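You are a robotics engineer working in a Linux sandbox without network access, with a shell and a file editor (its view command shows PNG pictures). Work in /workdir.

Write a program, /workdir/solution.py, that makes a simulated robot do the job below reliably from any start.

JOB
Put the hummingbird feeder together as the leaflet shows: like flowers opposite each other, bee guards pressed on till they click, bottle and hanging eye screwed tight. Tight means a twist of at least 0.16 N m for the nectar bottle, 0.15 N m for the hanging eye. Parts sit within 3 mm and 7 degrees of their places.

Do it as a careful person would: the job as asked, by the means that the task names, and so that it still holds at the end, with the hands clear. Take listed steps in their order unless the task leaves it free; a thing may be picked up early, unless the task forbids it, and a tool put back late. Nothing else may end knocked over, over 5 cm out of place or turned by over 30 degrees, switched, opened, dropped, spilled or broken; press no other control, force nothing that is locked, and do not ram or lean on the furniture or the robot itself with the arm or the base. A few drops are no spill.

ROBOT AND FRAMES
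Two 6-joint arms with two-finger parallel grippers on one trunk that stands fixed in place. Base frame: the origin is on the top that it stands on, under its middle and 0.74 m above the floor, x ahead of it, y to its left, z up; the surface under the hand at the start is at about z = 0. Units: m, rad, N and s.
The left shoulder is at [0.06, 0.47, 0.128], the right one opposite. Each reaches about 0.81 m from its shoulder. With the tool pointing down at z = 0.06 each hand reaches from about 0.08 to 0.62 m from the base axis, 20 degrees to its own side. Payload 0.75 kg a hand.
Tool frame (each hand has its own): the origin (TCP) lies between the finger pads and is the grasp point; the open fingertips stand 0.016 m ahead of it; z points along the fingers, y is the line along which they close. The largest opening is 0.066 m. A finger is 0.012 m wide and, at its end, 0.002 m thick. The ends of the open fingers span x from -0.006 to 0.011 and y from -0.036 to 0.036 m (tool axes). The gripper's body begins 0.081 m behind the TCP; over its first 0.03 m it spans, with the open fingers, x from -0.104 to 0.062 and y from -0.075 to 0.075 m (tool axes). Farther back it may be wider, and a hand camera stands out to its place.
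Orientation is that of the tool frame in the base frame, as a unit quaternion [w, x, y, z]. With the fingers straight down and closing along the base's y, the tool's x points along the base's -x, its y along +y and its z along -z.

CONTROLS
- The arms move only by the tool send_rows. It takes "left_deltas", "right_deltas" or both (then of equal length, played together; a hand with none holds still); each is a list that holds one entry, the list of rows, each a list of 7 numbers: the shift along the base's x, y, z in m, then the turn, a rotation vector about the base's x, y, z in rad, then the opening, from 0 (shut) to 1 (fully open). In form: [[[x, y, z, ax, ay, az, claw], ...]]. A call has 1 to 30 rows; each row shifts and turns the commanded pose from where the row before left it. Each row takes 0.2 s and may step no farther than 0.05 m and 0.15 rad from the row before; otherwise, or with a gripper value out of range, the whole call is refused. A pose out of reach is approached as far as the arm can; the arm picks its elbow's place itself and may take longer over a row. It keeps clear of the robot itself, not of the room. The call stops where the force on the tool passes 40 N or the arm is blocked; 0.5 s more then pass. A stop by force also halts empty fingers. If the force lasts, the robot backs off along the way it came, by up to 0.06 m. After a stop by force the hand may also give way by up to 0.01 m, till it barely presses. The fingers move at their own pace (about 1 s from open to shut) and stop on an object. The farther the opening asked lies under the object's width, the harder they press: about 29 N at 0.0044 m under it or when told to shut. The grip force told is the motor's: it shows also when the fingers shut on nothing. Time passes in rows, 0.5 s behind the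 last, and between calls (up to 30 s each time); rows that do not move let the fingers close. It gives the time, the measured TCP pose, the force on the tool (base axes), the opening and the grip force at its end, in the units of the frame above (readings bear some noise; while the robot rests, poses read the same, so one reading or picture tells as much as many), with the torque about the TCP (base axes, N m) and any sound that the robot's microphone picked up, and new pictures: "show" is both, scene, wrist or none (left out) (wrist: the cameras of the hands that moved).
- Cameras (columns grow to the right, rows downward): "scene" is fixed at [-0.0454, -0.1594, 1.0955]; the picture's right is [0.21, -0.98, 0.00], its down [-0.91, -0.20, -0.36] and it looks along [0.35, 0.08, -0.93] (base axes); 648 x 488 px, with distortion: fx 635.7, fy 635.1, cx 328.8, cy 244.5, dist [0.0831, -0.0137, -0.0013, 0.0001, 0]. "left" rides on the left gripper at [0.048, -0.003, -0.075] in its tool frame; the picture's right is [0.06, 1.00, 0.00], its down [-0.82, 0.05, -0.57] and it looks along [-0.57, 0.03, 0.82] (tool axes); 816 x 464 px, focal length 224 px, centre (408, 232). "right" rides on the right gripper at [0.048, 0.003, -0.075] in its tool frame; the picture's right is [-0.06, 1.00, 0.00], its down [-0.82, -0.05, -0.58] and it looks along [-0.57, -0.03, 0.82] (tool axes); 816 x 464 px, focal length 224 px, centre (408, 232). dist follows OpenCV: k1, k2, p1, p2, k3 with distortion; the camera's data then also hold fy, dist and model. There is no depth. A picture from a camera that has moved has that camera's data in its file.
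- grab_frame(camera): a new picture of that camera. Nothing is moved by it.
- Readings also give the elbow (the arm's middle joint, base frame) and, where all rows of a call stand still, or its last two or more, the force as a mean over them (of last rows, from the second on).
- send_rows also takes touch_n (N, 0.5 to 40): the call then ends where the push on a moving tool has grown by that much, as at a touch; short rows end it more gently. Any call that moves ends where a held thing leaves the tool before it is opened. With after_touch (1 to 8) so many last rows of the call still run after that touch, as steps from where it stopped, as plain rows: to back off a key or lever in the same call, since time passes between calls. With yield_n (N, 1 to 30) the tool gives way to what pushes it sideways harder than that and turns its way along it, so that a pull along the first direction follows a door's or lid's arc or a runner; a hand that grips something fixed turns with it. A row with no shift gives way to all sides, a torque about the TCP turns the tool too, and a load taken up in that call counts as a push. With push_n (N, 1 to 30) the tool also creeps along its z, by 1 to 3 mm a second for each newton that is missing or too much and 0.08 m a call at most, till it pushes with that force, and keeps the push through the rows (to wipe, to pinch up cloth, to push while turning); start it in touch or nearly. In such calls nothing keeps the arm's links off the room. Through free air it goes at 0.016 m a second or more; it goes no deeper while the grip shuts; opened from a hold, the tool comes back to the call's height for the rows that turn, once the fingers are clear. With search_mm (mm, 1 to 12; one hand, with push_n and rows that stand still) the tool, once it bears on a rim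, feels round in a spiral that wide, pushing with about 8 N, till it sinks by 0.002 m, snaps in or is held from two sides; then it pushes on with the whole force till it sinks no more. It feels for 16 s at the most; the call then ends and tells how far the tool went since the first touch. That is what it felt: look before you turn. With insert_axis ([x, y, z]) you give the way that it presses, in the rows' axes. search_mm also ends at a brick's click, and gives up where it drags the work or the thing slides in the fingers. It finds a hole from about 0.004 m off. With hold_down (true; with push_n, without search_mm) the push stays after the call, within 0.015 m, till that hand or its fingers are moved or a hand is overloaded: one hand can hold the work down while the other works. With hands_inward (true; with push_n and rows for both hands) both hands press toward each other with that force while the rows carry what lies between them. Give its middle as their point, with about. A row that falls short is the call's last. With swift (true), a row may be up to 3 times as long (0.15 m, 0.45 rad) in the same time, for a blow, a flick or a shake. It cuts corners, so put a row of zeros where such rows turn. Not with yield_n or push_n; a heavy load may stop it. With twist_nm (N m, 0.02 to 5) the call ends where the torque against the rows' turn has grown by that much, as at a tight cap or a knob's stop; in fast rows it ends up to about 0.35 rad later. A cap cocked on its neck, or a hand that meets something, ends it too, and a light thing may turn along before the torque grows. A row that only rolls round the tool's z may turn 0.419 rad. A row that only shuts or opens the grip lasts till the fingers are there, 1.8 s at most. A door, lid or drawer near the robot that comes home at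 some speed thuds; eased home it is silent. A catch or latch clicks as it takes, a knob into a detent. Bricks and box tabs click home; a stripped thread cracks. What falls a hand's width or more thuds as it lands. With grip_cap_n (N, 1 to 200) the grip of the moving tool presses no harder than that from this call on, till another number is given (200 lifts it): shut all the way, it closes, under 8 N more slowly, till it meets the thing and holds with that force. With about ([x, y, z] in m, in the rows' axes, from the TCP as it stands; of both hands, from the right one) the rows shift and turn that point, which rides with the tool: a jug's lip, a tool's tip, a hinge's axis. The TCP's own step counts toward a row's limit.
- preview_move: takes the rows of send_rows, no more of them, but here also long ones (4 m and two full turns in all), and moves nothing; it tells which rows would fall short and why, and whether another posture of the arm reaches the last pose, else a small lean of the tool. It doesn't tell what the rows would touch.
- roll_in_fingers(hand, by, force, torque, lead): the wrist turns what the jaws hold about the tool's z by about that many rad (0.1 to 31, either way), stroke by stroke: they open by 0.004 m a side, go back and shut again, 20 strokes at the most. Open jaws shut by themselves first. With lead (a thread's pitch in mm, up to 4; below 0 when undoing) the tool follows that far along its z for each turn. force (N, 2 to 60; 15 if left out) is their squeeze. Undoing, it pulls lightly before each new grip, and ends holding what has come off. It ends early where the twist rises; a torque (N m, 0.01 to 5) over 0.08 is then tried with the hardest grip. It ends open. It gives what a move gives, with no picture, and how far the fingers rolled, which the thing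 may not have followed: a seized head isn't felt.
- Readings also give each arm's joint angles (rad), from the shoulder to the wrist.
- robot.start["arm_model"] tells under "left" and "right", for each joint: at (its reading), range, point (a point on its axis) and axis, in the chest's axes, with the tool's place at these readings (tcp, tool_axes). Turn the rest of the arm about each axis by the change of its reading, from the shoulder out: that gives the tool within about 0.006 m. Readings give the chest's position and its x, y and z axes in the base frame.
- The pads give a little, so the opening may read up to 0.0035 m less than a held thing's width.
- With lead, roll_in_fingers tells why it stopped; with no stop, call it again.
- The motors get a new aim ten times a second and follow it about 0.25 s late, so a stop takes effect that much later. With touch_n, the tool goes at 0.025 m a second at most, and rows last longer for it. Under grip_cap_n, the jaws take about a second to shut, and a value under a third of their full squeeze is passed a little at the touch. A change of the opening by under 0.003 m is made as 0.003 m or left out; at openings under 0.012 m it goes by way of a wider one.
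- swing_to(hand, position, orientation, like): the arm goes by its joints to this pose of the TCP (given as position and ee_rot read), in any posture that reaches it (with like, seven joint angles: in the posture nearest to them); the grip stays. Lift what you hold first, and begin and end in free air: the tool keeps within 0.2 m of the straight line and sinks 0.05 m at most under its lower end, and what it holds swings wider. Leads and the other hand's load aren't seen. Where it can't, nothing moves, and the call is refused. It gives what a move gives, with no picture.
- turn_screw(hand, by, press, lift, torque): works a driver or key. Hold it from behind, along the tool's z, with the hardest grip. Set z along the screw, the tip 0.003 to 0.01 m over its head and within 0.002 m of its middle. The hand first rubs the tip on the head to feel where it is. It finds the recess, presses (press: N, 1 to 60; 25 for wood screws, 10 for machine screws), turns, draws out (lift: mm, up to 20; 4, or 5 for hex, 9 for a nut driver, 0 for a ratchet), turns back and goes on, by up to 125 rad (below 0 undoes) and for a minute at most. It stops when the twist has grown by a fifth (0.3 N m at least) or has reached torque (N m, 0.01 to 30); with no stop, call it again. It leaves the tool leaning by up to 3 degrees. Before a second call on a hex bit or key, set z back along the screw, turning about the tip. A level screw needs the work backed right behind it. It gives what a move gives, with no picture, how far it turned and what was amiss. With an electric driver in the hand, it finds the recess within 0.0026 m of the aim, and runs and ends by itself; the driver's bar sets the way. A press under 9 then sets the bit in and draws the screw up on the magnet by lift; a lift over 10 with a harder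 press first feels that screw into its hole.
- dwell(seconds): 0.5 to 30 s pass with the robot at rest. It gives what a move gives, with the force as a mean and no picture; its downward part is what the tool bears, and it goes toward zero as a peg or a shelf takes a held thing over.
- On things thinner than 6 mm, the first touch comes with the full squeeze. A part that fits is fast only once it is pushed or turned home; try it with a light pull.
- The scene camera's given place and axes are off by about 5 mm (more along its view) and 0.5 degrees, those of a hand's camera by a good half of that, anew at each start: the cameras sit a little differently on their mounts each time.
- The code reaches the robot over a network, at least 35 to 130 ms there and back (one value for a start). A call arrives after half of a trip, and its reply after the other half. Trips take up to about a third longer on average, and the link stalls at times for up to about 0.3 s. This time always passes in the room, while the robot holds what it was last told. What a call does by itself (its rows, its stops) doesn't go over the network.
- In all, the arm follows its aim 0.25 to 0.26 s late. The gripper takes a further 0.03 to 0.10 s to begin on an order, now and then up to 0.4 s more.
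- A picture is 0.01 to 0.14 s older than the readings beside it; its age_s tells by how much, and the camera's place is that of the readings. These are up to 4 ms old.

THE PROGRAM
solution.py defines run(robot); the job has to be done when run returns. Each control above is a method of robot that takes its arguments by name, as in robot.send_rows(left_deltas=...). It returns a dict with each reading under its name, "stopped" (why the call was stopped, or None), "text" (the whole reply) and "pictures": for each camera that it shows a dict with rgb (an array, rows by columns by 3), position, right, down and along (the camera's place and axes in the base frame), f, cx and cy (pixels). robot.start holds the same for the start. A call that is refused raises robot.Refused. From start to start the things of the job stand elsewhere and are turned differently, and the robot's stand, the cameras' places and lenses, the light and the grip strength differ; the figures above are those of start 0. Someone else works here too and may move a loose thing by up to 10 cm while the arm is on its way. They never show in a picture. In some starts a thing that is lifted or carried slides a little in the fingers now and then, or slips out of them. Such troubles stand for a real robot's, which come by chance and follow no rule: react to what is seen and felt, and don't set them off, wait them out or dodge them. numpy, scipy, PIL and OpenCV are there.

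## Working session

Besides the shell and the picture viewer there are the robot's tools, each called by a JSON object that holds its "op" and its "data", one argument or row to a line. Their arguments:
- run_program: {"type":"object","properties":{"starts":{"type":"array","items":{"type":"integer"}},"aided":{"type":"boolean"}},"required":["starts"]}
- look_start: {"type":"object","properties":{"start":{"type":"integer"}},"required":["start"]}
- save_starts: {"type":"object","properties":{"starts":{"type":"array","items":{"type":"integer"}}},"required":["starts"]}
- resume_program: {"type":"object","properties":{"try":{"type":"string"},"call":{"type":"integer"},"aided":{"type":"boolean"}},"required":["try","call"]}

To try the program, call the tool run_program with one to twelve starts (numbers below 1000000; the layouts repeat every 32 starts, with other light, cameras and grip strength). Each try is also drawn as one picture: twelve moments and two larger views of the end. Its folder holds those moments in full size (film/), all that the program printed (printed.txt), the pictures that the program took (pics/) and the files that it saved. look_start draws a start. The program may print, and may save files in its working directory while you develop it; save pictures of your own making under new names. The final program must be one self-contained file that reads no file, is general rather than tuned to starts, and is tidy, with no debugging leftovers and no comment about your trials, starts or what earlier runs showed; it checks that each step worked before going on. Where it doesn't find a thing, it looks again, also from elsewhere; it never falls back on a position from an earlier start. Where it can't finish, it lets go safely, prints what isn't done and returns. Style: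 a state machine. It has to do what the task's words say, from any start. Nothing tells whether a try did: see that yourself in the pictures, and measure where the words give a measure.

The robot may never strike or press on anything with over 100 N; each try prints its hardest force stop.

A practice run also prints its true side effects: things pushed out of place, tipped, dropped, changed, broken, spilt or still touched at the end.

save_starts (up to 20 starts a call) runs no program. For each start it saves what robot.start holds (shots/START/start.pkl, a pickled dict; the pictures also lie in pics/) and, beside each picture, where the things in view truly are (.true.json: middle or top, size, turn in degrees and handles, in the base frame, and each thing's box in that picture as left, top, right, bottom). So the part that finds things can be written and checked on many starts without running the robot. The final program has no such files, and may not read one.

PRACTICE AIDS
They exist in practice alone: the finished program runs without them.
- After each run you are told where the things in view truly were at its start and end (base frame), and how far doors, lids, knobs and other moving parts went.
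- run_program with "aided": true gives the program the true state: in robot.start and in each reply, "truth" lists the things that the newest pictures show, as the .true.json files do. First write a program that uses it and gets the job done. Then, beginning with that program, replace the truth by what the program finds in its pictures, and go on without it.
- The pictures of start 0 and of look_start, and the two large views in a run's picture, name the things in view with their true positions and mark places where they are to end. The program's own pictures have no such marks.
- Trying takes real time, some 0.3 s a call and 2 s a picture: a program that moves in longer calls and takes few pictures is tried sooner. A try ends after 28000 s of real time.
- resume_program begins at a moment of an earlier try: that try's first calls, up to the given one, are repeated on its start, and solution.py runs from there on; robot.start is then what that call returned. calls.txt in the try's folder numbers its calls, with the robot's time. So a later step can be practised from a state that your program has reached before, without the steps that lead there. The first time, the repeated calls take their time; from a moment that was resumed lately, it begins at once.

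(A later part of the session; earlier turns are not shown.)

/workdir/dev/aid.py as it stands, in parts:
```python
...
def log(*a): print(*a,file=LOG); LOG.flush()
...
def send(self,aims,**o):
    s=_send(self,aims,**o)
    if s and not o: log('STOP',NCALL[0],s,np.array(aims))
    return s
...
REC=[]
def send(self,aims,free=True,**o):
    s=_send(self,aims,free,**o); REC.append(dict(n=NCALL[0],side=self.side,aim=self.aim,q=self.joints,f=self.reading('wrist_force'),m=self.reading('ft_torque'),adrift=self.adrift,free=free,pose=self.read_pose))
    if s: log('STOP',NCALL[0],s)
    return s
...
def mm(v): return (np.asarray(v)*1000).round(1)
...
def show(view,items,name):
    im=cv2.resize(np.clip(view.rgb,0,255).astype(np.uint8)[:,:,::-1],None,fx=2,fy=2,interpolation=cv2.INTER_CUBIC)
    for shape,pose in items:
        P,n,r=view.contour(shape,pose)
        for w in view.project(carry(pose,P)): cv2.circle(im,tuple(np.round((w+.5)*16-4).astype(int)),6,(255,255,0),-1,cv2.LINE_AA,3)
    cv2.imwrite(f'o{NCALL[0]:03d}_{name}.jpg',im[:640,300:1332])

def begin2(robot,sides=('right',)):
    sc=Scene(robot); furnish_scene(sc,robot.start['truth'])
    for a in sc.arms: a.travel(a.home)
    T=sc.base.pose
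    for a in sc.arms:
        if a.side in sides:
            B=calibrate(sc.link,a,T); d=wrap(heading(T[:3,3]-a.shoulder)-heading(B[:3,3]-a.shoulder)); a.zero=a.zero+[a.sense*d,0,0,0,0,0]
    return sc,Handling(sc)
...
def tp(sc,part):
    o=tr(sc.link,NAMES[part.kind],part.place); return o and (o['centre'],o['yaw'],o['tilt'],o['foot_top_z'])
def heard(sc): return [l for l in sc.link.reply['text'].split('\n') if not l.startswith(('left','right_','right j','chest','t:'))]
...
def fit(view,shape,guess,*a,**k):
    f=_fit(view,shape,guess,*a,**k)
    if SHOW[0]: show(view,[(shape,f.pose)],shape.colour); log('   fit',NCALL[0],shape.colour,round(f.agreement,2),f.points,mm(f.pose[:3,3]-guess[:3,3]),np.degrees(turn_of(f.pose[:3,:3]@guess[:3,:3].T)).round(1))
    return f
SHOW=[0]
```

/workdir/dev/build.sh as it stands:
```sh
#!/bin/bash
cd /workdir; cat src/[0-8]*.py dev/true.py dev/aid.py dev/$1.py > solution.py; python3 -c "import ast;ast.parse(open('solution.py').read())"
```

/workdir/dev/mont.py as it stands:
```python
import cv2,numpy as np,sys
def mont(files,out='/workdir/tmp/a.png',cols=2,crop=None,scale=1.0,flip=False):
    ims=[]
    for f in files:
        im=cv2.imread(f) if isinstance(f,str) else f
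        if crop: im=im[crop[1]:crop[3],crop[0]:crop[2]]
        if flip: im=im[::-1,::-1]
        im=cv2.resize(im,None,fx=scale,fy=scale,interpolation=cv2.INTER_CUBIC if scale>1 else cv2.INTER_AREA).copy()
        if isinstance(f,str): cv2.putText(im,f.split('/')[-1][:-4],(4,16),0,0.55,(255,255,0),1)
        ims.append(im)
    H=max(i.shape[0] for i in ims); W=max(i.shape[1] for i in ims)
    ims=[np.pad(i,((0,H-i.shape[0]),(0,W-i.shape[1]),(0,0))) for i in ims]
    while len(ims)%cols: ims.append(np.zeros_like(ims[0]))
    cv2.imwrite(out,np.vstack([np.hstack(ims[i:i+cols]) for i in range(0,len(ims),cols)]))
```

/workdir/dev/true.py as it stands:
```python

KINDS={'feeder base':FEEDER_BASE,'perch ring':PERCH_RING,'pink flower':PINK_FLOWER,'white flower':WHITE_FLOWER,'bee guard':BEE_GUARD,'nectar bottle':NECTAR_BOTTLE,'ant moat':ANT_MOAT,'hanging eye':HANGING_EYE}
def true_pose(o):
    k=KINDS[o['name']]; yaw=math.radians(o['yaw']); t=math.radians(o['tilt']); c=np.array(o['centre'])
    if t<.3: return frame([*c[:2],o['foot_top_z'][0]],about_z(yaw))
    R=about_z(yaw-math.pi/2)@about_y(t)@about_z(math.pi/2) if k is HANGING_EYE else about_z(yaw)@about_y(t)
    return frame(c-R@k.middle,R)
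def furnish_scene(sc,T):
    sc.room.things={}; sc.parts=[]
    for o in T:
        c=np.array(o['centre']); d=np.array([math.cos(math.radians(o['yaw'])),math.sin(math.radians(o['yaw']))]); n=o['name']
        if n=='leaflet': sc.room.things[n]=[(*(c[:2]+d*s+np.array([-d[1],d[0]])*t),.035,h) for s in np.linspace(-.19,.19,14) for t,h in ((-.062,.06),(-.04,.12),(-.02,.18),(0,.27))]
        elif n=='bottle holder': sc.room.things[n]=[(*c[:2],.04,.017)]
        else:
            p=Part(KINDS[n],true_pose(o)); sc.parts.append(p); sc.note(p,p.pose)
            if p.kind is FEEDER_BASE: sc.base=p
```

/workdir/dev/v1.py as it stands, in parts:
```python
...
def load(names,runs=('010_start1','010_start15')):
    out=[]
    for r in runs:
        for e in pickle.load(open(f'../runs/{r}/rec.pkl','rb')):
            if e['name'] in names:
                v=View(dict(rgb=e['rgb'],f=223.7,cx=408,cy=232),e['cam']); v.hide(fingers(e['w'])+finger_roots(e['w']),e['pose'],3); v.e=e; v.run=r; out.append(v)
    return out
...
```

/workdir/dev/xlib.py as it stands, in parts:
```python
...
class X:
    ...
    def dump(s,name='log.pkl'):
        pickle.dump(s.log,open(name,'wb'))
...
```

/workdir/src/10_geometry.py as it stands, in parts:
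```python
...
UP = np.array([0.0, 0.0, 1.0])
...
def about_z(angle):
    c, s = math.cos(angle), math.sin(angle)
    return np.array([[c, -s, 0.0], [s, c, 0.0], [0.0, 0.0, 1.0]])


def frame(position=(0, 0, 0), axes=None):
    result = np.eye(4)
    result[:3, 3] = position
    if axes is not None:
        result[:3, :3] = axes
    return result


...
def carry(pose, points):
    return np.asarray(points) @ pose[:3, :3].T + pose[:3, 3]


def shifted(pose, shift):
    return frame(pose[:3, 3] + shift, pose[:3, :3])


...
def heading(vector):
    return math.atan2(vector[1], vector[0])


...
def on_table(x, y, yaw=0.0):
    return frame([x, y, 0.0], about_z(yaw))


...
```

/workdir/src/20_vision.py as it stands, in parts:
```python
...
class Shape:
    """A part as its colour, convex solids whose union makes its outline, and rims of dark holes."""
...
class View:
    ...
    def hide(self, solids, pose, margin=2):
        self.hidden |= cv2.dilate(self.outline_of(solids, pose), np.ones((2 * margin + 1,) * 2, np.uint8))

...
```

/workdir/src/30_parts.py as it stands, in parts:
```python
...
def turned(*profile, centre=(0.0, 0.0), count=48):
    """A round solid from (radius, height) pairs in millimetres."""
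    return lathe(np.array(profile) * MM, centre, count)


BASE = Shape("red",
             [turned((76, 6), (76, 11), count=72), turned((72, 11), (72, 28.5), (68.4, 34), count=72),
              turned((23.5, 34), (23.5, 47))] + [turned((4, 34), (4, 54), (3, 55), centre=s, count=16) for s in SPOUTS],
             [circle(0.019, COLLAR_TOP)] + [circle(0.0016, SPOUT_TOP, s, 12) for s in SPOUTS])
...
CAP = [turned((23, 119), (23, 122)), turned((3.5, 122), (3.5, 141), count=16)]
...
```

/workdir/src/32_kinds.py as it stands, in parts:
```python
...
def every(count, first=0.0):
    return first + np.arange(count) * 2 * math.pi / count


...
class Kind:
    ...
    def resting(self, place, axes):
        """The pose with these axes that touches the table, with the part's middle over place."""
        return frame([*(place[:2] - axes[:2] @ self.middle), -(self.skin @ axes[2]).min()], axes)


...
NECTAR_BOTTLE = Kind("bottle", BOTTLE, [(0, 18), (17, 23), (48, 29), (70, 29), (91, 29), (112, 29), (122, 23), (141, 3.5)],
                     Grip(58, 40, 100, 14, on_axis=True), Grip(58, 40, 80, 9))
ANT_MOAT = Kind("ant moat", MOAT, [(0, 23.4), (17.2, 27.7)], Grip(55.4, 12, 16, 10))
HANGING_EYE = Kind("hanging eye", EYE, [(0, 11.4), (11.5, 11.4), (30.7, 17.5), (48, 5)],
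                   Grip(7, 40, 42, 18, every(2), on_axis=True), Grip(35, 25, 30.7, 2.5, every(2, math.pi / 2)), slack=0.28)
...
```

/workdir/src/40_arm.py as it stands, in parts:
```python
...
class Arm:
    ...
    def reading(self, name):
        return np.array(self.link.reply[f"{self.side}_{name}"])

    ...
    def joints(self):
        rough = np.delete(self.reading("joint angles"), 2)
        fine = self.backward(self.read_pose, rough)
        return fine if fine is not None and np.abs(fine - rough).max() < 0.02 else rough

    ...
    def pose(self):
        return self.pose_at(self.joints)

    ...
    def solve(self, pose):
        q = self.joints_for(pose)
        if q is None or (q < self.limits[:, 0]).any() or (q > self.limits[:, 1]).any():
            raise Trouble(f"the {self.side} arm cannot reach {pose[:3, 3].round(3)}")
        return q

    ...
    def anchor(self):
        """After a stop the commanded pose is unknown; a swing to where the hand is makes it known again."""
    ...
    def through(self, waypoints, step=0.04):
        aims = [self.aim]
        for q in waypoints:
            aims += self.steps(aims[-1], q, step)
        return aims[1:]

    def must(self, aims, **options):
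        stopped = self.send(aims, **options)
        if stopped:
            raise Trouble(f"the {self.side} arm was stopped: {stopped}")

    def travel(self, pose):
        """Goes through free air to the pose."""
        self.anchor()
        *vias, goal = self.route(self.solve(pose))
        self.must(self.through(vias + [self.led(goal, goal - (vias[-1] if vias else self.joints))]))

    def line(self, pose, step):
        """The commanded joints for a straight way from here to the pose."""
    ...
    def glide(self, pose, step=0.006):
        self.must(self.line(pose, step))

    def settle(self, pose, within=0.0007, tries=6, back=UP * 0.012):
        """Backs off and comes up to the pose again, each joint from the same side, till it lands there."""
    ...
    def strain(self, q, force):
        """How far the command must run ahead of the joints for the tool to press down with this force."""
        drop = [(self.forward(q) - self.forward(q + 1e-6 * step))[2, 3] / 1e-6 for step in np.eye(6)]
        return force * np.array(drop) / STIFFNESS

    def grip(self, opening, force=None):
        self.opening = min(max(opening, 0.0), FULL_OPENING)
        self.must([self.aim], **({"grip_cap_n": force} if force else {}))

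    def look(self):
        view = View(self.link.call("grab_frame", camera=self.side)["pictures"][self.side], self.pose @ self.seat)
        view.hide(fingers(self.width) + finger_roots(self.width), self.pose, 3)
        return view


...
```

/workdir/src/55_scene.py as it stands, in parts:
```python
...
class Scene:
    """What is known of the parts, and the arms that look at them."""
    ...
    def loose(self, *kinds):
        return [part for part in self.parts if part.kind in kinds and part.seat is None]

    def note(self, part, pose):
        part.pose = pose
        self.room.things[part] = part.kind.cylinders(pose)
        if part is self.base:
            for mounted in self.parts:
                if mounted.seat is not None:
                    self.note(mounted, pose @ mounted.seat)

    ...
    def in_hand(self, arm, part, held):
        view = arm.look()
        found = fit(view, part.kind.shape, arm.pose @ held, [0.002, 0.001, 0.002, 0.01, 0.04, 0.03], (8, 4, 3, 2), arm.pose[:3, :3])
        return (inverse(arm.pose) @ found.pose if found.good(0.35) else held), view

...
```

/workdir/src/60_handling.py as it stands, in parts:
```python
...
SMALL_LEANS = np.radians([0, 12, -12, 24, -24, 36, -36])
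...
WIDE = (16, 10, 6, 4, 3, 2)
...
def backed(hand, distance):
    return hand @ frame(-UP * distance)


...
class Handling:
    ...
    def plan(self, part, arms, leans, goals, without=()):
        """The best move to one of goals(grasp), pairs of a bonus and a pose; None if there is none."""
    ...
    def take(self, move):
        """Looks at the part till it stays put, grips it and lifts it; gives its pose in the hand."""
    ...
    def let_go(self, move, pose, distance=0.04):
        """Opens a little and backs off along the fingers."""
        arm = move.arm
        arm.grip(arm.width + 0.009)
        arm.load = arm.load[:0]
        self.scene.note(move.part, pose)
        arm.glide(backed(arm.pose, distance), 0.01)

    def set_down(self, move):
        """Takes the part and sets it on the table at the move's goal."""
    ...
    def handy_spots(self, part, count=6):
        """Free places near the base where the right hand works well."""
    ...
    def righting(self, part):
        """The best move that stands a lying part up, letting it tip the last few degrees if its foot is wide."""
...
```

```bash
cd /workdir; tail -n 4 runs/015_start27/log.txt | cut -c1-220; tail -n +11 runs/015_start7/log.txt | cut -c1-230 | head -90
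```

```text
right [-3.8706  0.5981  6.5067] 1.208111344599769 [ -0.   -2.6   6.2  20.6 -14.3   7.3  -3.9   0.3   6.4  -3.5   2.6   0.1] [ 0.2066 -0.0801]
plan right 3.1010537110657994 [ 0.49  -0.405]
   fit 23 red 0.0 136 [0. 0. 0.] [0. 0. 0.]
TROUBLE the bottle is not where it was
plan right 4.7486204617021555 [ 0.1   -0.165]
   fit 23 red 0.69 133 [-0.6  1.  -0.1] [-0.   0.3  0.7]
   fit 25 red 0.71 161 [ 1.1 -0.1 -1.5] [-0.   0.2 -0.2]
   fit 30 red 0.41 257 [0.8 1.2 1.5] [ 0.5  0.  -0.4]
   fit 34 red 0.62 160 [-0.3  0.4  0.1] [-0.3 -0.   1.1]
stood ([0.1, -0.166, 0.071], 177.0, 0, [0.0, 0.141]) [  98.7 -165.7    0. ]
   fit 36 red 0.7 96 [ 0.4  0.2 -0.3] [-0.   0.  -1.2]
   fit 38 red 0.69 111 [ 0.3 -0.  -0.6] [ 0.   0.  -3.2]
width 0.0558 held [  0.7  -1.2 102.9] ([0.1, -0.167, 0.096], 177.0, 0, [0.025, 0.167])
   fit 42 red 0.49 171 [0.6 0.2 0.3] [-0.2  0.2  0. ]
   fit 44 red 0.61 170 [-0.   0.2 -0.1] [ 0. -0. -0.]
   fit 44 red 0.99 213 [-0.2 -0.4 -1.9] [0.1 0.  0.6]
settled [-0.5  0.2 -2.3] ([0.186, -0.019, 0.12], -106.0, 1, [0.048, 0.191]) ([0.187, -0.02, 0.028], 73.0, 0, [0.0, 0.055])
   fit 51 red 0.61 169 [-0.   0.3 -0. ] [ 0.1  0.  -0.1]
   fit 51 red 0.98 210 [-1.  -0.6 -0.4] [ 0.  -0.   0.1]
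settled [ 0.2 -0.5 -2. ] ([0.186, -0.02, 0.12], -106.0, 1, [0.048, 0.191]) ([0.187, -0.02, 0.028], 73.0, 0, [0.0, 0.055])
down None [-0.1  0.9  8.4] [ 4.7 14.5 14.2] [] ([0.185, -0.018, 0.115], -106.0, 1, [0.044, 0.185])
turn 0.56 None lag 0.004 [184.3 -19.2 145.4] [-0.5  0.5  3.2] [ 0.47 -0.1   0.05] [] ([0.185, -0.018, 0.114], -134.0, 0, [0.043, 0.184]) ([0.185, -0.019, 0.028], 69.0)
turn 1.06 None lag 0.008 [184.  -19.4 145.1] [ 3.1 11.9 11.1] [-0.4 -0.4  0.1] [] ([0.185, -0.019, 0.113], -163.0, 0, [0.043, 0.184]) ([0.184, -0.019, 0.028], 69.0)
turn 1.55 None lag 0.014 [183.9 -19.7 145. ] [ 2.5 12.6  9.6] [-0.39 -0.25  0.06] [] ([0.184, -0.019, 0.113], 169.0, 0, [0.043, 0.184]) ([0.184, -0.019, 0.028], 69.0)
turn 2.06 None lag 0.010 [184.  -20.  144.8] [ 3.4 11.4  9.5] [-0.28  0.03  0.07] [] ([0.184, -0.02, 0.113], 140.0, 0, [0.042, 0.184]) ([0.184, -0.02, 0.028], 69.0)
turn 2.56 None lag 0.005 [183.9 -20.3 144.4] [2.4 9.7 8.9] [-0.01 -0.18  0.01] [] ([0.184, -0.02, 0.113], 111.0, 0, [0.042, 0.183]) ([0.184, -0.02, 0.028], 70.0)
back ([0.184, -0.02, 0.113], 111.0, 0, [0.042, 0.183])
width 0.0558 ([0.183, -0.02, 0.113], 111.0, 0, [0.042, 0.183])
turn -2.31 None lag 0.008 [184.8 -19.6 147.3] [ 3.   9.9 10. ] [-0.13 -0.46  0.05] [] ([0.184, -0.019, 0.113], 83.0, 0, [0.042, 0.183]) ([0.183, -0.019, 0.028], 61.0)
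turn -1.80 None lag 0.004 [184.7 -20.4 147.1] [ 4.2 15.6 15. ] [-0.99 -0.17  0.06] [] ([0.184, -0.02, 0.113], 55.0, 0, [0.042, 0.183]) ([0.183, -0.019, 0.028], 61.0)
turn -1.31 None lag 0.010 [184.5 -20.8 146.7] [ 3.2 11.7 11.6] [-0.46 -0.13  0.08] [] ([0.184, -0.02, 0.112], 26.0, 0, [0.041, 0.183]) ([0.184, -0.019, 0.028], 61.0)
turn -0.80 None lag 0.002 [184.5 -21.2 146.2] [3.7 8.6 8.1] [-0.06  0.11  0.03] [] ([0.184, -0.02, 0.112], -3.0, 0, [0.041, 0.182]) ([0.184, -0.02, 0.028], 61.0)
turn -0.30 None lag 0.001 [184.  -21.6 145.9] [ 4.9 15.7 12.5] [-0.03 -0.24  0.05] [] ([0.184, -0.02, 0.111], -32.0, 0, [0.041, 0.182]) ([0.184, -0.02, 0.028], 61.0)
turn 0.19 None lag 0.007 [183.8 -22.7 146. ] [ 4.2 16.9 14.4] [-0.38 -0.47  0.09] [] ([0.184, -0.021, 0.112], -60.0, 0, [0.041, 0.182]) ([0.183, -0.02, 0.028], 62.0)
turn 0.69 None lag 0.010 [182.6 -24.4 146.3] [ 3.3 17.7 15. ] [-0.65 -0.37  0.06] [] ([0.183, -0.023, 0.112], -88.0, 1, [0.041, 0.183]) ([0.183, -0.022, 0.028], 63.0)
turn 1.20 None lag -0.002 [181.9 -25.  146.2] [ 4.3 18.2 13.1] [-0.45  0.01  0.02] [] ([0.183, -0.024, 0.112], -118.0, 1, [0.041, 0.183]) ([0.183, -0.022, 0.029], 63.0)
turn 1.70 None lag 0.003 [181.6 -27.3 145.9] [0.5 4.  6.3] [-0.1  -0.21  0.09] [] ([0.182, -0.027, 0.111], -146.0, 1, [0.04, 0.182]) ([0.182, -0.026, 0.028], 53.0)
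turn 2.20 None lag -0.000 [181.9 -27.5 145.5] [0.6 2.5 2.9] [0.14 0.   0.07] [] ([0.183, -0.028, 0.111], -175.0, 1, [0.04, 0.182]) ([0.183, -0.027, 0.028], 51.0)
turn 2.70 None lag 0.002 [182.  -28.2 145.1] [ 3.8  9.5 12.3] [-0.51  0.47  0.1 ] [] ([0.182, -0.029, 0.111], 157.0, 1, [0.04, 0.182]) ([0.183, -0.029, 0.028], 48.0)
back ([0.183, -0.029, 0.11], 157.0, 0, [0.04, 0.181])
width 0.0554 ([0.181, -0.028, 0.11], 157.0, 0, [0.04, 0.181])
turn -2.31 None lag 0.008 [183.1 -26.6 148.5] [ 4.8 16.8 13.1] [-0.5  -0.43  0.06] [] ([0.181, -0.027, 0.11], 129.0, 0, [0.04, 0.181]) ([0.181, -0.027, 0.028], 45.0)
turn -1.81 None lag 0.011 [182.9 -27.7 147.9] [ 3.8 14.3 13.5] [-0.64 -0.26  0.05] [] ([0.181, -0.027, 0.11], 100.0, 0, [0.039, 0.181]) ([0.18, -0.027, 0.028], 45.0)
turn -1.31 None lag 0.007 [182.4 -28.3 147.7] [ 4.  12.9 12.3] [-0.69  0.15  0.08] [] ([0.18, -0.027, 0.11], 71.0, 0, [0.039, 0.18]) ([0.18, -0.027, 0.028], 45.0)
turn -0.81 None lag 0.005 [181.9 -28.8 147.4] [1.3 4.6 7.4] [ 0.1  -0.08  0.08] [] ([0.181, -0.027, 0.109], 43.0, 0, [0.039, 0.18]) ([0.181, -0.027, 0.028], 45.0)
turn -0.30 None lag 0.002 [181.  -28.7 147. ] [ 2.4 14.5 14. ] [-0.42 -0.13  0.05] [] ([0.181, -0.026, 0.109], 14.0, 0, [0.038, 0.179]) ([0.181, -0.026, 0.028], 45.0)
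turn 0.20 None lag 0.002 [180.3 -28.6 147.1] [ 3.3 10.8  9.9] [-0.1  -0.26  0.09] [] ([0.181, -0.026, 0.109], -15.0, 0, [0.038, 0.18]) ([0.181, -0.026, 0.028], 44.0)
turn 0.70 None lag 0.004 [179.6 -28.6 147. ] [ 1.9 10.7  9.9] [-0.11 -0.25  0.08] [] ([0.181, -0.027, 0.109], -43.0, 0, [0.038, 0.18]) ([0.181, -0.026, 0.028], 45.0)
turn 1.20 None lag 0.003 [179.5 -28.8 146.9] [1.4 9.9 8.1] [-0.11 -0.16  0.06] [] ([0.182, -0.028, 0.109], -72.0, 1, [0.038, 0.18]) ([0.181, -0.027, 0.028], 44.0)
turn 1.70 None lag 0.002 [179.7 -29.  146.8] [ 5.2 18.  14.4] [-0.49  0.08  0.05] [] ([0.182, -0.029, 0.109], -100.0, 1, [0.038, 0.18]) ([0.182, -0.028, 0.028], 43.0)
turn 2.19 None lag 0.006 [182.2 -30.6 146.6] [3.2 8.3 4.6] [0.06 0.02 0.04] [] ([0.184, -0.032, 0.108], -129.0, 1, [0.038, 0.179]) ([0.184, -0.031, 0.028], 40.0)
turn 2.70 None lag 0.004 [181.8 -32.  145.9] [ 3.8 11.8 11.3] [-0.27  0.49  0.05] [] ([0.182, -0.034, 0.108], -158.0, 0, [0.037, 0.179]) ([0.183, -0.034, 0.028], 33.0)
back ([0.183, -0.035, 0.108], -158.0, 0, [0.037, 0.178])
width 0.0554 ([0.18, -0.033, 0.108], -158.0, 0, [0.037, 0.179])
turn -2.31 None lag 0.008 [181.5 -31.2 149.3] [ 4.  14.2 13.6] [-0.5   0.1   0.09] [] ([0.179, -0.032, 0.107], 174.0, 0, [0.037, 0.178]) ([0.179, -0.032, 0.028], 18.0)
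turn -1.81 None lag 0.009 [181.9 -32.3 149.1] [ 3.7 13.9 13.3] [-0.41 -0.23  0.07] [] ([0.179, -0.032, 0.107], 145.0, 0, [0.037, 0.178]) ([0.179, -0.032, 0.028], 18.0)
turn -1.30 None lag 0.003 [181.5 -32.9 148.7] [1.3 4.2 8.4] [0.02 0.05 0.09] [] ([0.179, -0.031, 0.107], 116.0, 0, [0.037, 0.178]) ([0.179, -0.031, 0.028], 17.0)
turn -0.81 None lag 0.005 [180.8 -33.2 148.5] [ 4.7 11.9 11.3] [-0.05 -0.01  0.06] [] ([0.179, -0.031, 0.107], 88.0, 0, [0.036, 0.177]) ([0.179, -0.031, 0.028], 17.0)
turn -0.30 None lag 0.005 [179.3 -33.5 148.3] [ 3.6 12.9 11.7] [-0.19 -0.14  0.09] [] ([0.179, -0.031, 0.107], 59.0, 0, [0.036, 0.177]) ([0.179, -0.031, 0.028], 17.0)
turn 0.20 None lag 0.001 [178.2 -32.9 148.2] [ 3.2 13.6 12.6] [-0.5  -0.22  0.06] [] ([0.179, -0.031, 0.106], 31.0, 0, [0.036, 0.177]) ([0.179, -0.031, 0.028], 17.0)
turn 0.70 None lag -0.000 [178.3 -32.9 148. ] [ 2.5 14.3 12.1] [-0.62 -0.19  0.07] [] ([0.18, -0.031, 0.106], 2.0, 0, [0.036, 0.177]) ([0.18, -0.031, 0.028], 14.0)
turn 1.20 None lag 0.002 [178.1 -33.8 147.6] [ 4.5 17.5 13.7] [-0.7   0.14  0.04] [] ([0.181, -0.033, 0.106], -27.0, 0, [0.035, 0.177]) ([0.181, -0.033, 0.028], 9.0)
turn 1.69 None lag 0.006 [179.5 -35.  147.5] [1.4 5.3 5.5] [ 0.45 -0.12  0.04] [] ([0.182, -0.036, 0.106], -55.0, 0, [0.035, 0.176]) ([0.182, -0.036, 0.028], 5.0)
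turn 2.20 None lag 0.003 [179.2 -35.2 147.2] [ 3.4 11.9 10.8] [-0.14  0.1  -0.01] [] ([0.181, -0.037, 0.105], -84.0, 0, [0.035, 0.176]) ([0.181, -0.037, 0.028], 2.0)
turn 2.70 None lag 0.002 [179.4 -35.7 146.9] [ 5.1 12.7 11.3] [-0.29  0.27  0.07] [] ([0.18, -0.038, 0.105], -113.0, 0, [0.035, 0.176]) ([0.18, -0.038, 0.028], -1.0)
back ([0.182, -0.037, 0.105], -111.0, 0, [0.035, 0.176])
width 0.0551 ([0.179, -0.035, 0.106], -111.0, 0, [0.035, 0.176])
turn -2.30 None lag 0.004 [180.1 -34.1 151.8] [-0.1 -1.8  0.5] [ 0.38 -0.17  0.03] [] ([0.178, -0.035, 0.105], -139.0, 0, [0.035, 0.176]) ([0.178, -0.035, 0.028], -22.0)
turn -1.80 None lag 0.002 [180.6 -34.8 151.5] [ 3.1 10.8  8.7] [-0.26 -0.25  0.06] [] ([0.178, -0.035, 0.105], -168.0, 0, [0.034, 0.176]) ([0.178, -0.035, 0.028], -22.0)
turn -1.32 None lag 0.019 [180.7 -35.1 151.3] [2.4 6.6 9.9] [-0.47  0.03  0.27] [] ([0.179, -0.034, 0.105], 164.0, 0, [0.034, 0.175]) ([0.179, -0.034, 0.028], -29.0)
turn -0.82 None lag 0.015 [180.4 -35.3 151.3] [ 2.8  5.5 10.3] [-0.17  0.24  0.2 ] [] ([0.179, -0.033, 0.105], 135.0, 0, [0.034, 0.175]) ([0.179, -0.033, 0.028], -57.0)
turn -0.31 None lag 0.012 [179.6 -34.8 151.5] [ 3.5 12.2 10.1] [-0.21  0.15  0.24] [] ([0.179, -0.032, 0.105], 107.0, 0, [0.034, 0.175]) ([0.179, -0.032, 0.028], -85.0)
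turn 0.18 None lag 0.023 [181.3 -35.1 151.6] [ 4.9 14.7 13.9] [-0.62 -0.31  0.22] [] ([0.182, -0.033, 0.105], 78.0, 0, [0.034, 0.175]) ([0.182, -0.033, 0.028], -113.0)
turn 0.68 None lag 0.020 [182.  -35.6 151.3] [ 6.2 14.4 14.7] [-0.79 -0.09  0.28] [] ([0.184, -0.034, 0.105], 50.0, 0, [0.034, 0.175]) ([0.184, -0.034, 0.028], -142.0)
turn 1.18 None lag 0.015 [182.  -37.5 151.1] [ 6.5 14.8 13.8] [-0.97  0.07  0.23] [] ([0.185, -0.037, 0.105], 21.0, 0, [0.034, 0.175]) ([0.185, -0.037, 0.028], -170.0)
turn 1.68 None lag 0.018 [181.5 -38.4 151.2] [ 6.2 13.1 13.9] [-0.73  0.1   0.34] [] ([0.184, -0.039, 0.105], -8.0, 0, [0.034, 0.175]) ([0.184, -0.039, 0.028], 162.0)
turn 2.18 None lag 0.017 [180.5 -39.2 151.1] [ 2.8  7.7 10.8] [-0.54 -0.03  0.29] [] ([0.182, -0.041, 0.105], -36.0, 0, [0.034, 0.175]) ([0.182, -0.041, 0.028], 134.0)
turn 2.69 None lag 0.012 [178.8 -39.2 151.1] [2.6 8.2 9. ] [0.27 0.   0.22] [] ([0.179, -0.041, 0.105], -65.0, 0, [0.034, 0.175]) ([0.179, -0.041, 0.028], 106.0)
back ([0.179, -0.041, 0.105], -65.0, 0, [0.034, 0.175])
width 0.0551 ([0.178, -0.04, 0.105], -65.0, 0, [0.035, 0.176])
([0.178, -0.04, 0.105], -65.0, 0, [0.034, 0.175])
```

```bash
cd /workdir; ls runs/015_start27/*.jpg runs/015_start7/*.jpg | tr '\n' ' '; python3 - <<'E'
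import sys; sys.path.insert(0,'dev')
from mont import mont
import glob
F=sorted(glob.glob('runs/015_start27/o*.jpg'))[:1]+sorted(glob.glob('runs/015_start7/o*.jpg'))
F=[f for f in F if any(k in f for k in ('27/o023','7/o025','o030','o038','o051','_in'))]
mont(F,cols=3,scale=.5)
E
```

```text
runs/015_start27/o023_red.jpg runs/015_start27/o024_trouble.jpg runs/015_start7/o023_red.jpg runs/015_start7/o025_red.jpg runs/015_start7/o030_red.jpg runs/015_start7/o034_red.jpg runs/015_start7/o036_red.jpg runs/015_start7/o038_red.jpg runs/015_start7/o042_red.jpg runs/015_start7/o044_red.jpg runs/015_start7/o051_red.jpg runs/015_start7/o054_in.jpg runs/015_start7/o064_back.jpg runs/015_start7/o081_back.jpg runs/015_start7/o098_back.jpg runs/015_start7/o115_back.jpg runs/015_start7/o132_back.jpg runs/015_start7/o134_end.jpg runs/015_start7/o137_end.jpg 
```

View /workdir/tmp/a.png

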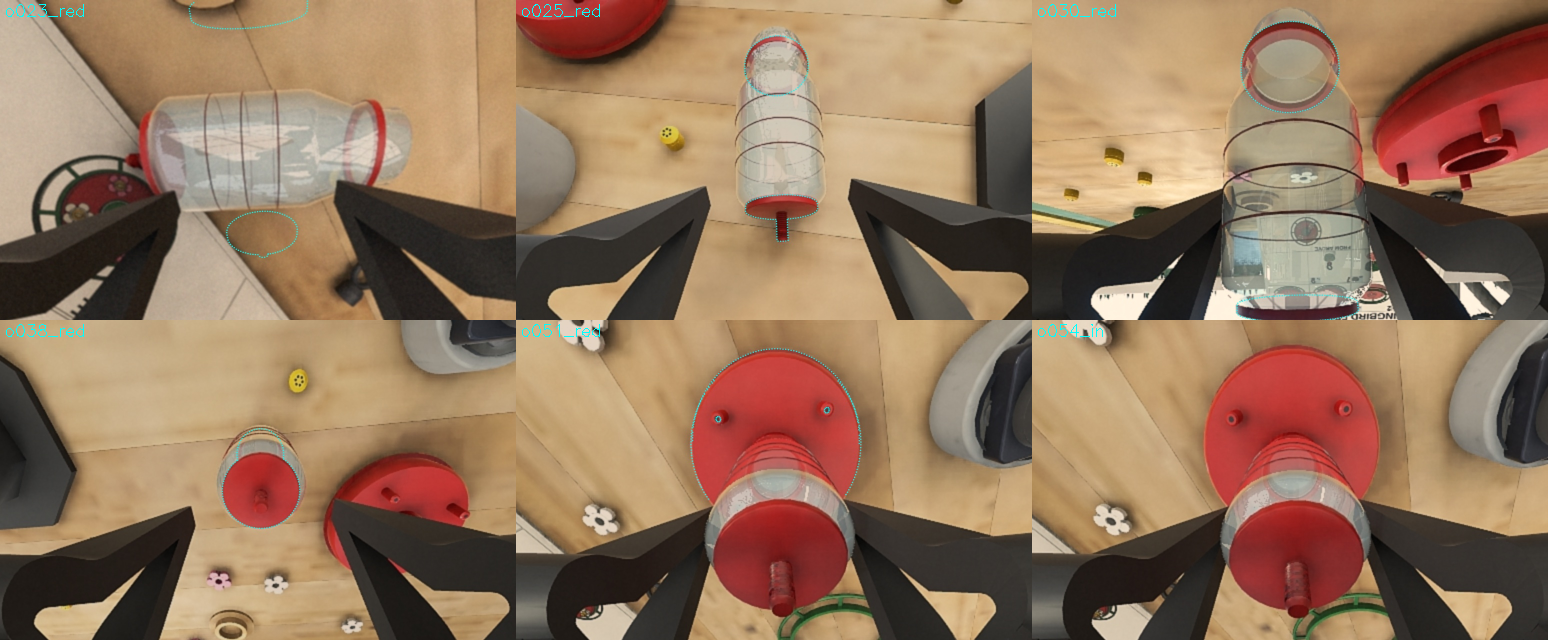

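```bash
cd /workdir
cat > dev/e11.py <<'E'

STUD=Shape("red",[turned((3.5,133),(3.5,141),count=16)])
CAPS=Shape("red",CAP)
def mount(sc,h,part,top,down,mark=None,peek=0):
    a=sc.right
    m=h.plan(part,[a],[0.0],lambda g:[(0,sc.base.pose@frame(UP*top,about_z(y))) for y in every(24)],[sc.base]+[p for p in sc.parts if p.seat is not None])
    if m is None:
        spots=h.handy_spots(part); r=h.plan(part,sc.arms,SMALL_LEANS,lambda g:[(b,part.kind.resting(p,about_z(y))) for b,p in spots for y in every(12)]); h.set_down(r); log('relocated',tp(sc,part))
        return mount(sc,h,part,top,down,mark,peek)
    held=h.take(m); log('width',a.width,'held',mm(held[:3,3]),tp(sc,part))
    held,v=sc.in_hand(a,part,held); R=(m.goal@m.grasp)[:3,:3]
    at=lambda S: frame(S,R)@frame(-held[:3,3])
    a.travel(at(m.goal[:3,3]+UP*.02-R[:,0]*peek)); 
    for it in range(2):
        held,v=sc.in_hand(a,part,held); v.hide([part.kind.skin],a.pose@held)
        if mark is None:
            f=fit(v,BASE,sc.base.pose,[.003,.003,.001,.005,.005,.02],(8,4,3,2)); sc.note(sc.base,on_table(*f.pose[:2,3],heading(f.pose[:3,0]))); S=np.r_[f.pose[:2,3],top+f.pose[2,3]]
        elif it==0:
            f=fit(v,mark,sc.base.pose@frame(UP*.034),[.003,.003,.001,.001,.001,.001],WIDE); S=carry(f.pose,UP*(top-.034))
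        P=at(S+UP*.004); a.settle(P); log('settled',mm(a.pose[:3,3]-P[:3,3]),mm(S),tp(sc,part),tp(sc,sc.base))
    Q=shifted(P,-UP*(down+.004)); r=a.send(a.line(Q,.002),free=False); log('down',r,mm(a.pose[:3,3]-Q[:3,3]),a.reading('wrist_force'),heard(sc),tp(sc,part)); v=a.look(); show(v,[],'in')
    return m,held
def bearing(a,q,push):
    aim=q+a.lead.mean(axis=0)+a.strain(q,push); aim[1]+=(a.lead[1,1]-a.lead[0,1])/2; return aim
def screw(sc,part,m,pitch,stroke_len,strokes):
    a=sc.right; P0=a.pose; base=P0[:3,3].copy(); q=a.joints
    def jq(z,roll):
        q=a.solve(frame([*base[:2],z],P0[:3,:3])); q[5]=roll; return q
    def state(w,r=None): log(w,r,'q7 %.2f lag %.3f'%(a.joints[5],a.aim[5]-a.joints[5]),mm(a.pose[:3,3]),a.reading('wrist_force')[2],a.reading('ft_torque')[2],heard(sc),tp(sc,part),tp(sc,sc.base)[:2])
    z0=base[2]
    for stroke in range(strokes):
        z=a.pose[2,3]; r0=a.joints[5]; a.must(a.through([bearing(a,jq(z,r0),7)]),free=False); state('pushed')
        r1=r0+math.pi if stroke_len and r0<-.3 else 2.8
        r=a.send(a.through([bearing(a,jq(z-pitch*(r1-r0)/6.283,r1),7)]),free=False,twist_nm=.1); state('turned',r)
        if r:
            a.anchor(); state('anchored'); z=a.pose[2,3]
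            if a.joints[5]>1.5: r=None
            else: break
        z=a.pose[2,3]; aim=jq(z,a.joints[5])+a.lead.mean(axis=0); a.must(a.through([aim]),free=False); a.grip(m.grip.opening); state('open')
        aim[5]=aim[5]-math.pi if stroke_len else -2.8
        if aim[5]<-2.8: aim[5]+=0
        a.must(a.through([aim]),free=False); show(a.look(),[],'back'); a.grip(0); state('regripped %.4f'%a.width)
    for push in (14,20,26):
        r0=a.joints[5]; a.must(a.through([bearing(a,jq(z,r0),push)]),free=False); state('pushed %d'%push)
        for k in range(1,7):
            r=a.send(a.through([bearing(a,jq(z,r0+.05*k),push)]),free=False); state(' tighten',r)
            if r: a.anchor(); break
    a.must(a.through([jq(z,a.joints[5])+a.lead.mean(axis=0)]),free=False); a.grip(m.grip.opening); a.load=a.load[:0]; a.glide(backed(a.pose,.075),.01); state('done')
def refind(sc,part):
    a=sc.right; v=a.look(); f=fit(v,CAPS,frame([*a.pose[:2,3],.034]),[.01,.01,.003,.001,.001,.001],WIDE); sc.note(sc.base,on_table(*f.pose[:2,3],0))
def run(robot):
    sc,h=begin2(robot); a=sc.right; SHOW[0]=1
    try:
        bottle=sc.loose(NECTAR_BOTTLE)[0]
        if not bottle.upright:
            m=h.righting(bottle); log('plan',m.arm.side,m.score,m.goal[:2,3]); h.set_down(m); log('stood',tp(sc,bottle),mm(bottle.pose[:3,3]))
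        m,held=mount(sc,h,bottle,.047,.006)
        screw(sc,bottle,m,.003,0,7); bottle.seat=frame(UP*.034); refind(sc,bottle)
        moat=sc.loose(ANT_MOAT)[0]; m,held=mount(sc,h,moat,.175,.019,CAPS,.032); moat.seat=frame(UP*.156); h.let_go(m,sc.base.pose@moat.seat); show(a.look(),[],'moat'); log(tp(sc,moat))
        eye=sc.loose(HANGING_EYE)[0]; m=h.righting(eye); log('plan',m.arm.side,m.score,m.goal[:2,3],m.goal[2,2]); h.set_down(m); log('stood',tp(sc,eye),mm(eye.pose[:3,3]))
        m,held=mount(sc,h,eye,.175,.006,STUD,.015)
        screw(sc,eye,m,.0015,1,14); show(a.look(),[],'end')
    except Trouble as t: log('TROUBLE',t); show(a.look(),[],'trouble')
    finally: pickle.dump(REC,open('rec.pkl','wb'))
E
python3 - <<'E'
p='/workdir/dev/aid.py'; s=open(p).read()
s=s.replace("    sc=Scene(robot); furnish_scene(sc,robot.start['truth'])\n","""    sc=Scene(robot); T=list(robot.start['truth'])
    if not any(o['name']=='leaflet' for o in T): T.append(dict(name='leaflet',centre=[.58,-.03,.133],yaw=-90))
    furnish_scene(sc,T)
""")
open(p,'w').write(s)
E
dev/build.sh e11
```

```text
(no output)
```

{"op": "run_program", "data": {
  "starts": [7],
  "aided": true
}}

```text
start 7: the program crashed; ended at 252 s after 145 calls; force stops 0; side effects: none; picture: runs/016_start7/film.png
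truly, at the start (base frame, m): feeder base middle [0.187, -0.019, 0.028], turned 73.0 degrees; perch ring middle [0.194, 0.284, 0.006], turned 74.0 degrees; white flower middle [0.283, -0.158, 0.006], turned -127.0 degrees; pink flower middle [0.269, -0.241, 0.006], turned -83.0 degrees; white flower middle [0.394, -0.029, 0.006], turned -22.0 degrees; pink flower middle [0.431, -0.317, 0.006], turned 166.0 degrees; ant moat middle [0.42, -0.46, 0.009], turned 129.0 degrees; bee guard middle [0.303, -0.498, 0.007], turned -87.0 degrees; bee guard middle [0.212, -0.352, 0.007], turned -72.0 degrees; bee guard middle [0.267, -0.359, 0.007], turned -130.0 degrees; nectar bottle middle [0.039, -0.219, 0.029], turned -170.0 degrees; hanging eye middle [0.409, 0.095, 0.008], turned 9.0 degrees; bottle holder middle [0.385, -0.24, 0.009], turned -90.0 degrees
truly, at the end (base frame, m): feeder base middle [0.184, -0.019, 0.028], turned -10.0 degrees; perch ring middle [0.194, 0.284, 0.006], turned 74.0 degrees; white flower middle [0.283, -0.158, 0.006], turned -127.0 degrees; pink flower middle [0.269, -0.241, 0.006], turned -83.0 degrees; white flower middle [0.394, -0.029, 0.006], turned -22.0 degrees; pink flower middle [0.431, -0.317, 0.006], turned 166.0 degrees; ant moat middle [0.183, -0.019, 0.165], turned -134.0 degrees; bee guard middle [0.303, -0.498, 0.007], turned -87.0 degrees; bee guard middle [0.212, -0.352, 0.007], turned -72.0 degrees; bee guard middle [0.267, -0.359, 0.007], turned -130.0 degrees; bee guard middle [0.044, -0.129, 0.007], turned -106.0 degrees; nectar bottle middle [0.184, -0.019, 0.105], turned 166.0 degrees; hanging eye middle [0.409, 0.095, 0.008], turned 9.0 degrees; bottle holder middle [0.385, -0.24, 0.009], turned -90.0 degrees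; leaflet middle [0.575, -0.051, 0.133], turned -88.0 degrees
Traceback (most recent call last):
  File "solution.py", line 1143, in run
    eye=sc.loose(HANGING_EYE)[0]; m=h.righting(eye); log('plan',m.arm.side,m.score,m.goal[:2,3],m.goal[2,2]); h.set_down(m); log('stood',tp(sc,eye),mm(eye.pose[:3,3]))
                                                                ^^^^^
AttributeError: 'NoneType' object has no attribute 'arm'
```

```bash
cd /workdir; tail -n +25 runs/016_start7/log.txt | cut -c1-200 | sed 's/\[\] //; s/None //' | head -90
```

```text
   fit 51 red 0.91 204 [-0.1 -0.6  3. ] [-0.  -0.  -0.2]
settled [ 0.2 -0.3  1.7] [187.1 -19.3  50. ] ([0.187, -0.019, 0.126], -112.0, 0, [0.055, 0.197]) ([0.188, -0.019, 0.04], 72.0, 0, [0.012, 0.068])
down [-0.9  0.6  3.7] [ 0.9 -2.5  2.5] ([0.186, -0.018, 0.118], -112.0, 1, [0.048, 0.189])
pushed q7 0.06 lag -0.001 [185.7 -19.9 146.3] 1.4 0.02 ([0.186, -0.019, 0.114], -112.0, 0, [0.044, 0.185]) ([0.187, -0.019, 0.028], 73.0)
turned q7 2.79 lag 0.012 [184.9 -19.7 145.5] 9.9 0.05 ([0.185, -0.021, 0.113], 92.0, 1, [0.042, 0.184]) ([0.184, -0.021, 0.028], 62.0)
open q7 2.79 lag -0.006 [185.4 -17.9 145.1] 2.4 0.02 ([0.185, -0.019, 0.113], 92.0, 0, [0.042, 0.183]) ([0.185, -0.019, 0.028], 61.0)
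regripped 0.0558 q7 -2.80 lag -0.002 [185.6 -19.6 142.9] 0.4 -0.01 ([0.186, -0.019, 0.113], 92.0, 0, [0.042, 0.183]) ([0.186, -0.019, 0.028], 61.0)
pushed q7 -2.80 lag -0.001 [185.6 -19.6 142.7] 10.3 0.01 ([0.186, -0.019, 0.113], 92.0, 0, [0.042, 0.183]) ([0.186, -0.019, 0.028], 61.0)
turned q7 2.79 lag 0.004 [186.1 -20.4 140.1] 10.3 0.13 ([0.186, -0.02, 0.11], 132.0, 0, [0.039, 0.181]) ([0.187, -0.02, 0.028], 59.0)
open q7 2.80 lag -0.006 [185.2 -20.2 140.3] -2.3 -0.01 ([0.186, -0.02, 0.11], 132.0, 0, [0.039, 0.18]) ([0.186, -0.02, 0.028], 59.0)
regripped 0.0558 q7 -2.79 lag -0.007 [185.5 -19.5 139.6] 1.9 -0.02 ([0.185, -0.019, 0.11], 132.0, 0, [0.039, 0.18]) ([0.185, -0.019, 0.028], 59.0)
pushed q7 -2.79 lag -0.002 [185.4 -19.5 139.6] 12.9 0.02 ([0.185, -0.019, 0.11], 132.0, 0, [0.039, 0.18]) ([0.185, -0.019, 0.028], 59.0)
turned q7 2.79 lag 0.008 [186.8 -20.3 136.7] 15.0 0.09 ([0.187, -0.02, 0.107], 172.0, 0, [0.037, 0.178]) ([0.187, -0.02, 0.028], 56.0)
open q7 2.79 lag -0.001 [186.2 -19.1 136.5] -2.1 0.01 ([0.186, -0.02, 0.107], 172.0, 0, [0.037, 0.178]) ([0.186, -0.02, 0.028], 57.0)
regripped 0.0554 q7 -2.80 lag -0.002 [185.7 -18.9 135.9] 1.8 -0.04 ([0.185, -0.019, 0.107], 172.0, 0, [0.037, 0.178]) ([0.185, -0.019, 0.028], 57.0)
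pushed q7 -2.80 lag -0.002 [185.6 -18.9 135.9] 17.7 -0.02 ([0.185, -0.019, 0.107], 172.0, 0, [0.037, 0.178]) ([0.185, -0.019, 0.028], 57.0)
STOP 87 stopped in row 9 (right hand): the torque grew by the amount asked; the commanded pose is now the measured one
turned stopped in row 9 (right hand): the torque grew by the amount asked; the commanded pose is now the measured one q7 2.46 lag 0.000 [186.6 -21.1 133.2] 5.1 -0.11 ['stopped in row 9 (right hand): t
anchored q7 2.45 lag 0.003 [186.4 -21.6 133.6] -0.9 -0.01 ([0.187, -0.022, 0.105], -129.0, 0, [0.035, 0.176]) ([0.187, -0.022, 0.028], 45.0)
open q7 2.45 lag -0.001 [186.8 -20.2 134.8] 3.1 -0.01 ([0.187, -0.019, 0.105], -129.0, 0, [0.034, 0.175]) ([0.187, -0.019, 0.028], 45.0)
regripped 0.0558 q7 -2.80 lag -0.005 [187.1 -19.1 138.1] -0.9 -0.01 ([0.187, -0.019, 0.105], -129.0, 0, [0.034, 0.175]) ([0.187, -0.019, 0.028], 46.0)
pushed q7 -2.79 lag -0.005 [186.5 -19.8 137.9] 0.4 -0.06 ([0.187, -0.02, 0.105], -129.0, 0, [0.034, 0.175]) ([0.187, -0.02, 0.028], 45.0)
STOP 96 stopped in row 4 (right hand): the torque grew by the amount asked; the commanded pose is now the measured one
turned stopped in row 4 (right hand): the torque grew by the amount asked; the commanded pose is now the measured one q7 -2.44 lag 0.000 [184.8 -19.6 138. ] 3.4 -0.11 ['stopped in row 4 (right hand): 
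anchored q7 -2.45 lag -0.001 [184.6 -20.  138.7] -7.0 0.0 ([0.184, -0.02, 0.106], -149.0, 0, [0.035, 0.176]) ([0.184, -0.02, 0.028], 26.0)
pushed 14 q7 -2.45 lag -0.001 [185.2 -20.  138. ] 16.8 -0.03 ([0.185, -0.02, 0.105], -149.0, 0, [0.034, 0.176]) ([0.185, -0.02, 0.028], 26.0)
 tighten q7 -2.41 lag 0.016 [183.8 -19.7 137.8] 15.8 0.28 ([0.183, -0.02, 0.105], -150.0, 0, [0.034, 0.175]) ([0.183, -0.02, 0.028], 24.0)
 tighten q7 -2.37 lag 0.019 [183.5 -19.6 137.7] 15.6 0.34 ([0.183, -0.02, 0.105], -153.0, 0, [0.034, 0.175]) ([0.183, -0.02, 0.028], 23.0)
 tighten q7 -2.32 lag 0.024 [183.5 -19.7 137.6] 16.7 0.37 ([0.183, -0.02, 0.105], -156.0, 0, [0.034, 0.175]) ([0.183, -0.02, 0.028], 23.0)
 tighten q7 -2.27 lag 0.027 [183.5 -19.7 137.6] 12.7 0.36 ([0.183, -0.02, 0.105], -158.0, 0, [0.034, 0.175]) ([0.183, -0.02, 0.028], 22.0)
 tighten q7 -2.22 lag 0.025 [183.6 -19.7 137.6] 13.0 0.34 ([0.183, -0.02, 0.105], -161.0, 0, [0.034, 0.175]) ([0.183, -0.02, 0.028], 20.0)
 tighten q7 -2.17 lag 0.020 [183.6 -19.7 137.6] 11.5 0.33 ([0.183, -0.02, 0.105], -164.0, 0, [0.034, 0.175]) ([0.183, -0.02, 0.028], 19.0)
pushed 20 q7 -2.17 lag -0.002 [183.6 -19.6 137.5] 23.1 -0.03 ([0.183, -0.02, 0.105], -164.0, 0, [0.034, 0.175]) ([0.183, -0.02, 0.028], 19.0)
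 tighten q7 -2.15 lag 0.030 [183.6 -19.7 137.5] 19.0 0.41 ([0.183, -0.02, 0.105], -165.0, 0, [0.034, 0.175]) ([0.183, -0.02, 0.028], 19.0)
 tighten q7 -2.11 lag 0.036 [183.9 -19.8 137.5] 20.1 0.47 ([0.183, -0.02, 0.105], -168.0, 0, [0.034, 0.175]) ([0.183, -0.02, 0.028], 16.0)
 tighten q7 -2.05 lag 0.029 [184.2 -19.9 137.4] 16.2 0.46 ([0.184, -0.02, 0.105], -171.0, 0, [0.034, 0.175]) ([0.184, -0.02, 0.028], 13.0)
 tighten q7 -2.00 lag 0.034 [184.3 -20.  137.6] 20.4 0.49 ([0.184, -0.02, 0.105], -174.0, 0, [0.034, 0.175]) ([0.184, -0.02, 0.028], 11.0)
 tighten q7 -1.95 lag 0.032 [184.6 -20.1 137.5] 20.4 0.47 ([0.184, -0.02, 0.105], -177.0, 0, [0.034, 0.175]) ([0.184, -0.02, 0.028], 8.0)
 tighten q7 -1.90 lag 0.036 [184.9 -20.2 137.4] 20.8 0.53 ([0.185, -0.02, 0.105], -179.0, 0, [0.034, 0.175]) ([0.185, -0.02, 0.028], 5.0)
pushed 26 q7 -1.90 lag -0.002 [184.9 -20.2 137.4] 30.9 -0.03 ([0.185, -0.02, 0.105], -179.0, 0, [0.034, 0.175]) ([0.185, -0.02, 0.028], 5.0)
 tighten q7 -1.90 lag 0.042 [185.  -20.3 137.4] 31.1 0.62 ([0.185, -0.02, 0.105], -180.0, 0, [0.034, 0.175]) ([0.185, -0.02, 0.028], 5.0)
 tighten q7 -1.86 lag 0.049 [185.4 -20.5 137.3] 31.3 0.6 ([0.185, -0.02, 0.105], 178.0, 0, [0.034, 0.175]) ([0.185, -0.02, 0.028], 2.0)
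 tighten q7 -1.80 lag 0.044 [186.  -20.7 137.1] 30.8 0.66 ([0.186, -0.021, 0.105], 175.0, 0, [0.034, 0.175]) ([0.186, -0.021, 0.028], -1.0)
 tighten q7 -1.75 lag 0.048 [186.4 -21.3 137.1] 27.9 0.68 ([0.186, -0.021, 0.105], 172.0, 0, [0.034, 0.175]) ([0.186, -0.021, 0.028], -4.0)
 tighten q7 -1.69 lag 0.035 [186.6 -21.4 137. ] 24.3 0.53 ([0.186, -0.021, 0.105], 169.0, 0, [0.034, 0.175]) ([0.186, -0.021, 0.028], -7.0)
 tighten q7 -1.65 lag 0.044 [186.4 -21.5 136.9] 24.9 0.61 ([0.186, -0.021, 0.105], 166.0, 0, [0.034, 0.175]) ([0.186, -0.021, 0.028], -10.0)
done q7 -1.65 lag -0.002 [186.7 -20.2 210.1] -8.1 -0.01 ([0.184, -0.02, 0.105], 166.0, 0, [0.034, 0.175]) ([0.184, -0.02, 0.028], -10.0)
   fit 122 red 1.0 94 [-2.  -0.8  1.9] [ 0. -0. -0.]
   fit 124 green 1.0 122 [-0.8 -3.1 -1.2] [-0.  -0.   3.7]
   fit 126 green 1.0 143 [-0.1  2.3 -2. ] [-0.1 -0.1 -3.7]
   fit 128 green 1.0 151 [ 0.4  0.2 -1. ] [-0.1 -0.  -0.8]
width 0.0545 held [ 1.9  0.  20. ] ([0.42, -0.46, 0.032], 130.0, 0, [0.024, 0.041])
   fit 132 green 0.94 141 [-0.7 -0.3 -1. ] [-0.6 -0.4  0. ]
   fit 134 green 0.91 141 [-0.  -0.  -0.2] [ 0.1 -0.  -0. ]
   fit 134 red 1.0 87 [0.3 0.9 0.1] [-0.  0.  0.]
settled [ 0.6 -0.3 -0.2] [185.  -20.1 175.1] ([0.185, -0.02, 0.187], -134.0, 1, [0.178, 0.196]) ([0.184, -0.02, 0.028], -10.0, 0, [0.0, 0.055])
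   fit 137 green 0.96 141 [-0. -0. -0.] [-0.1  0.2  0. ]
settled [-0.2  0.3  0.3] [185.  -20.1 175.1] ([0.184, -0.019, 0.188], -134.0, 1, [0.179, 0.197]) ([0.184, -0.02, 0.028], -10.0, 0, [0.0, 0.055])
down [-1.7 -0.1  0.2] [ 5.5 20.3  5.8] ([0.183, -0.019, 0.165], -134.0, 0, [0.156, 0.173])
([0.183, -0.019, 0.165], -134.0, 0, [0.156, 0.173])
```

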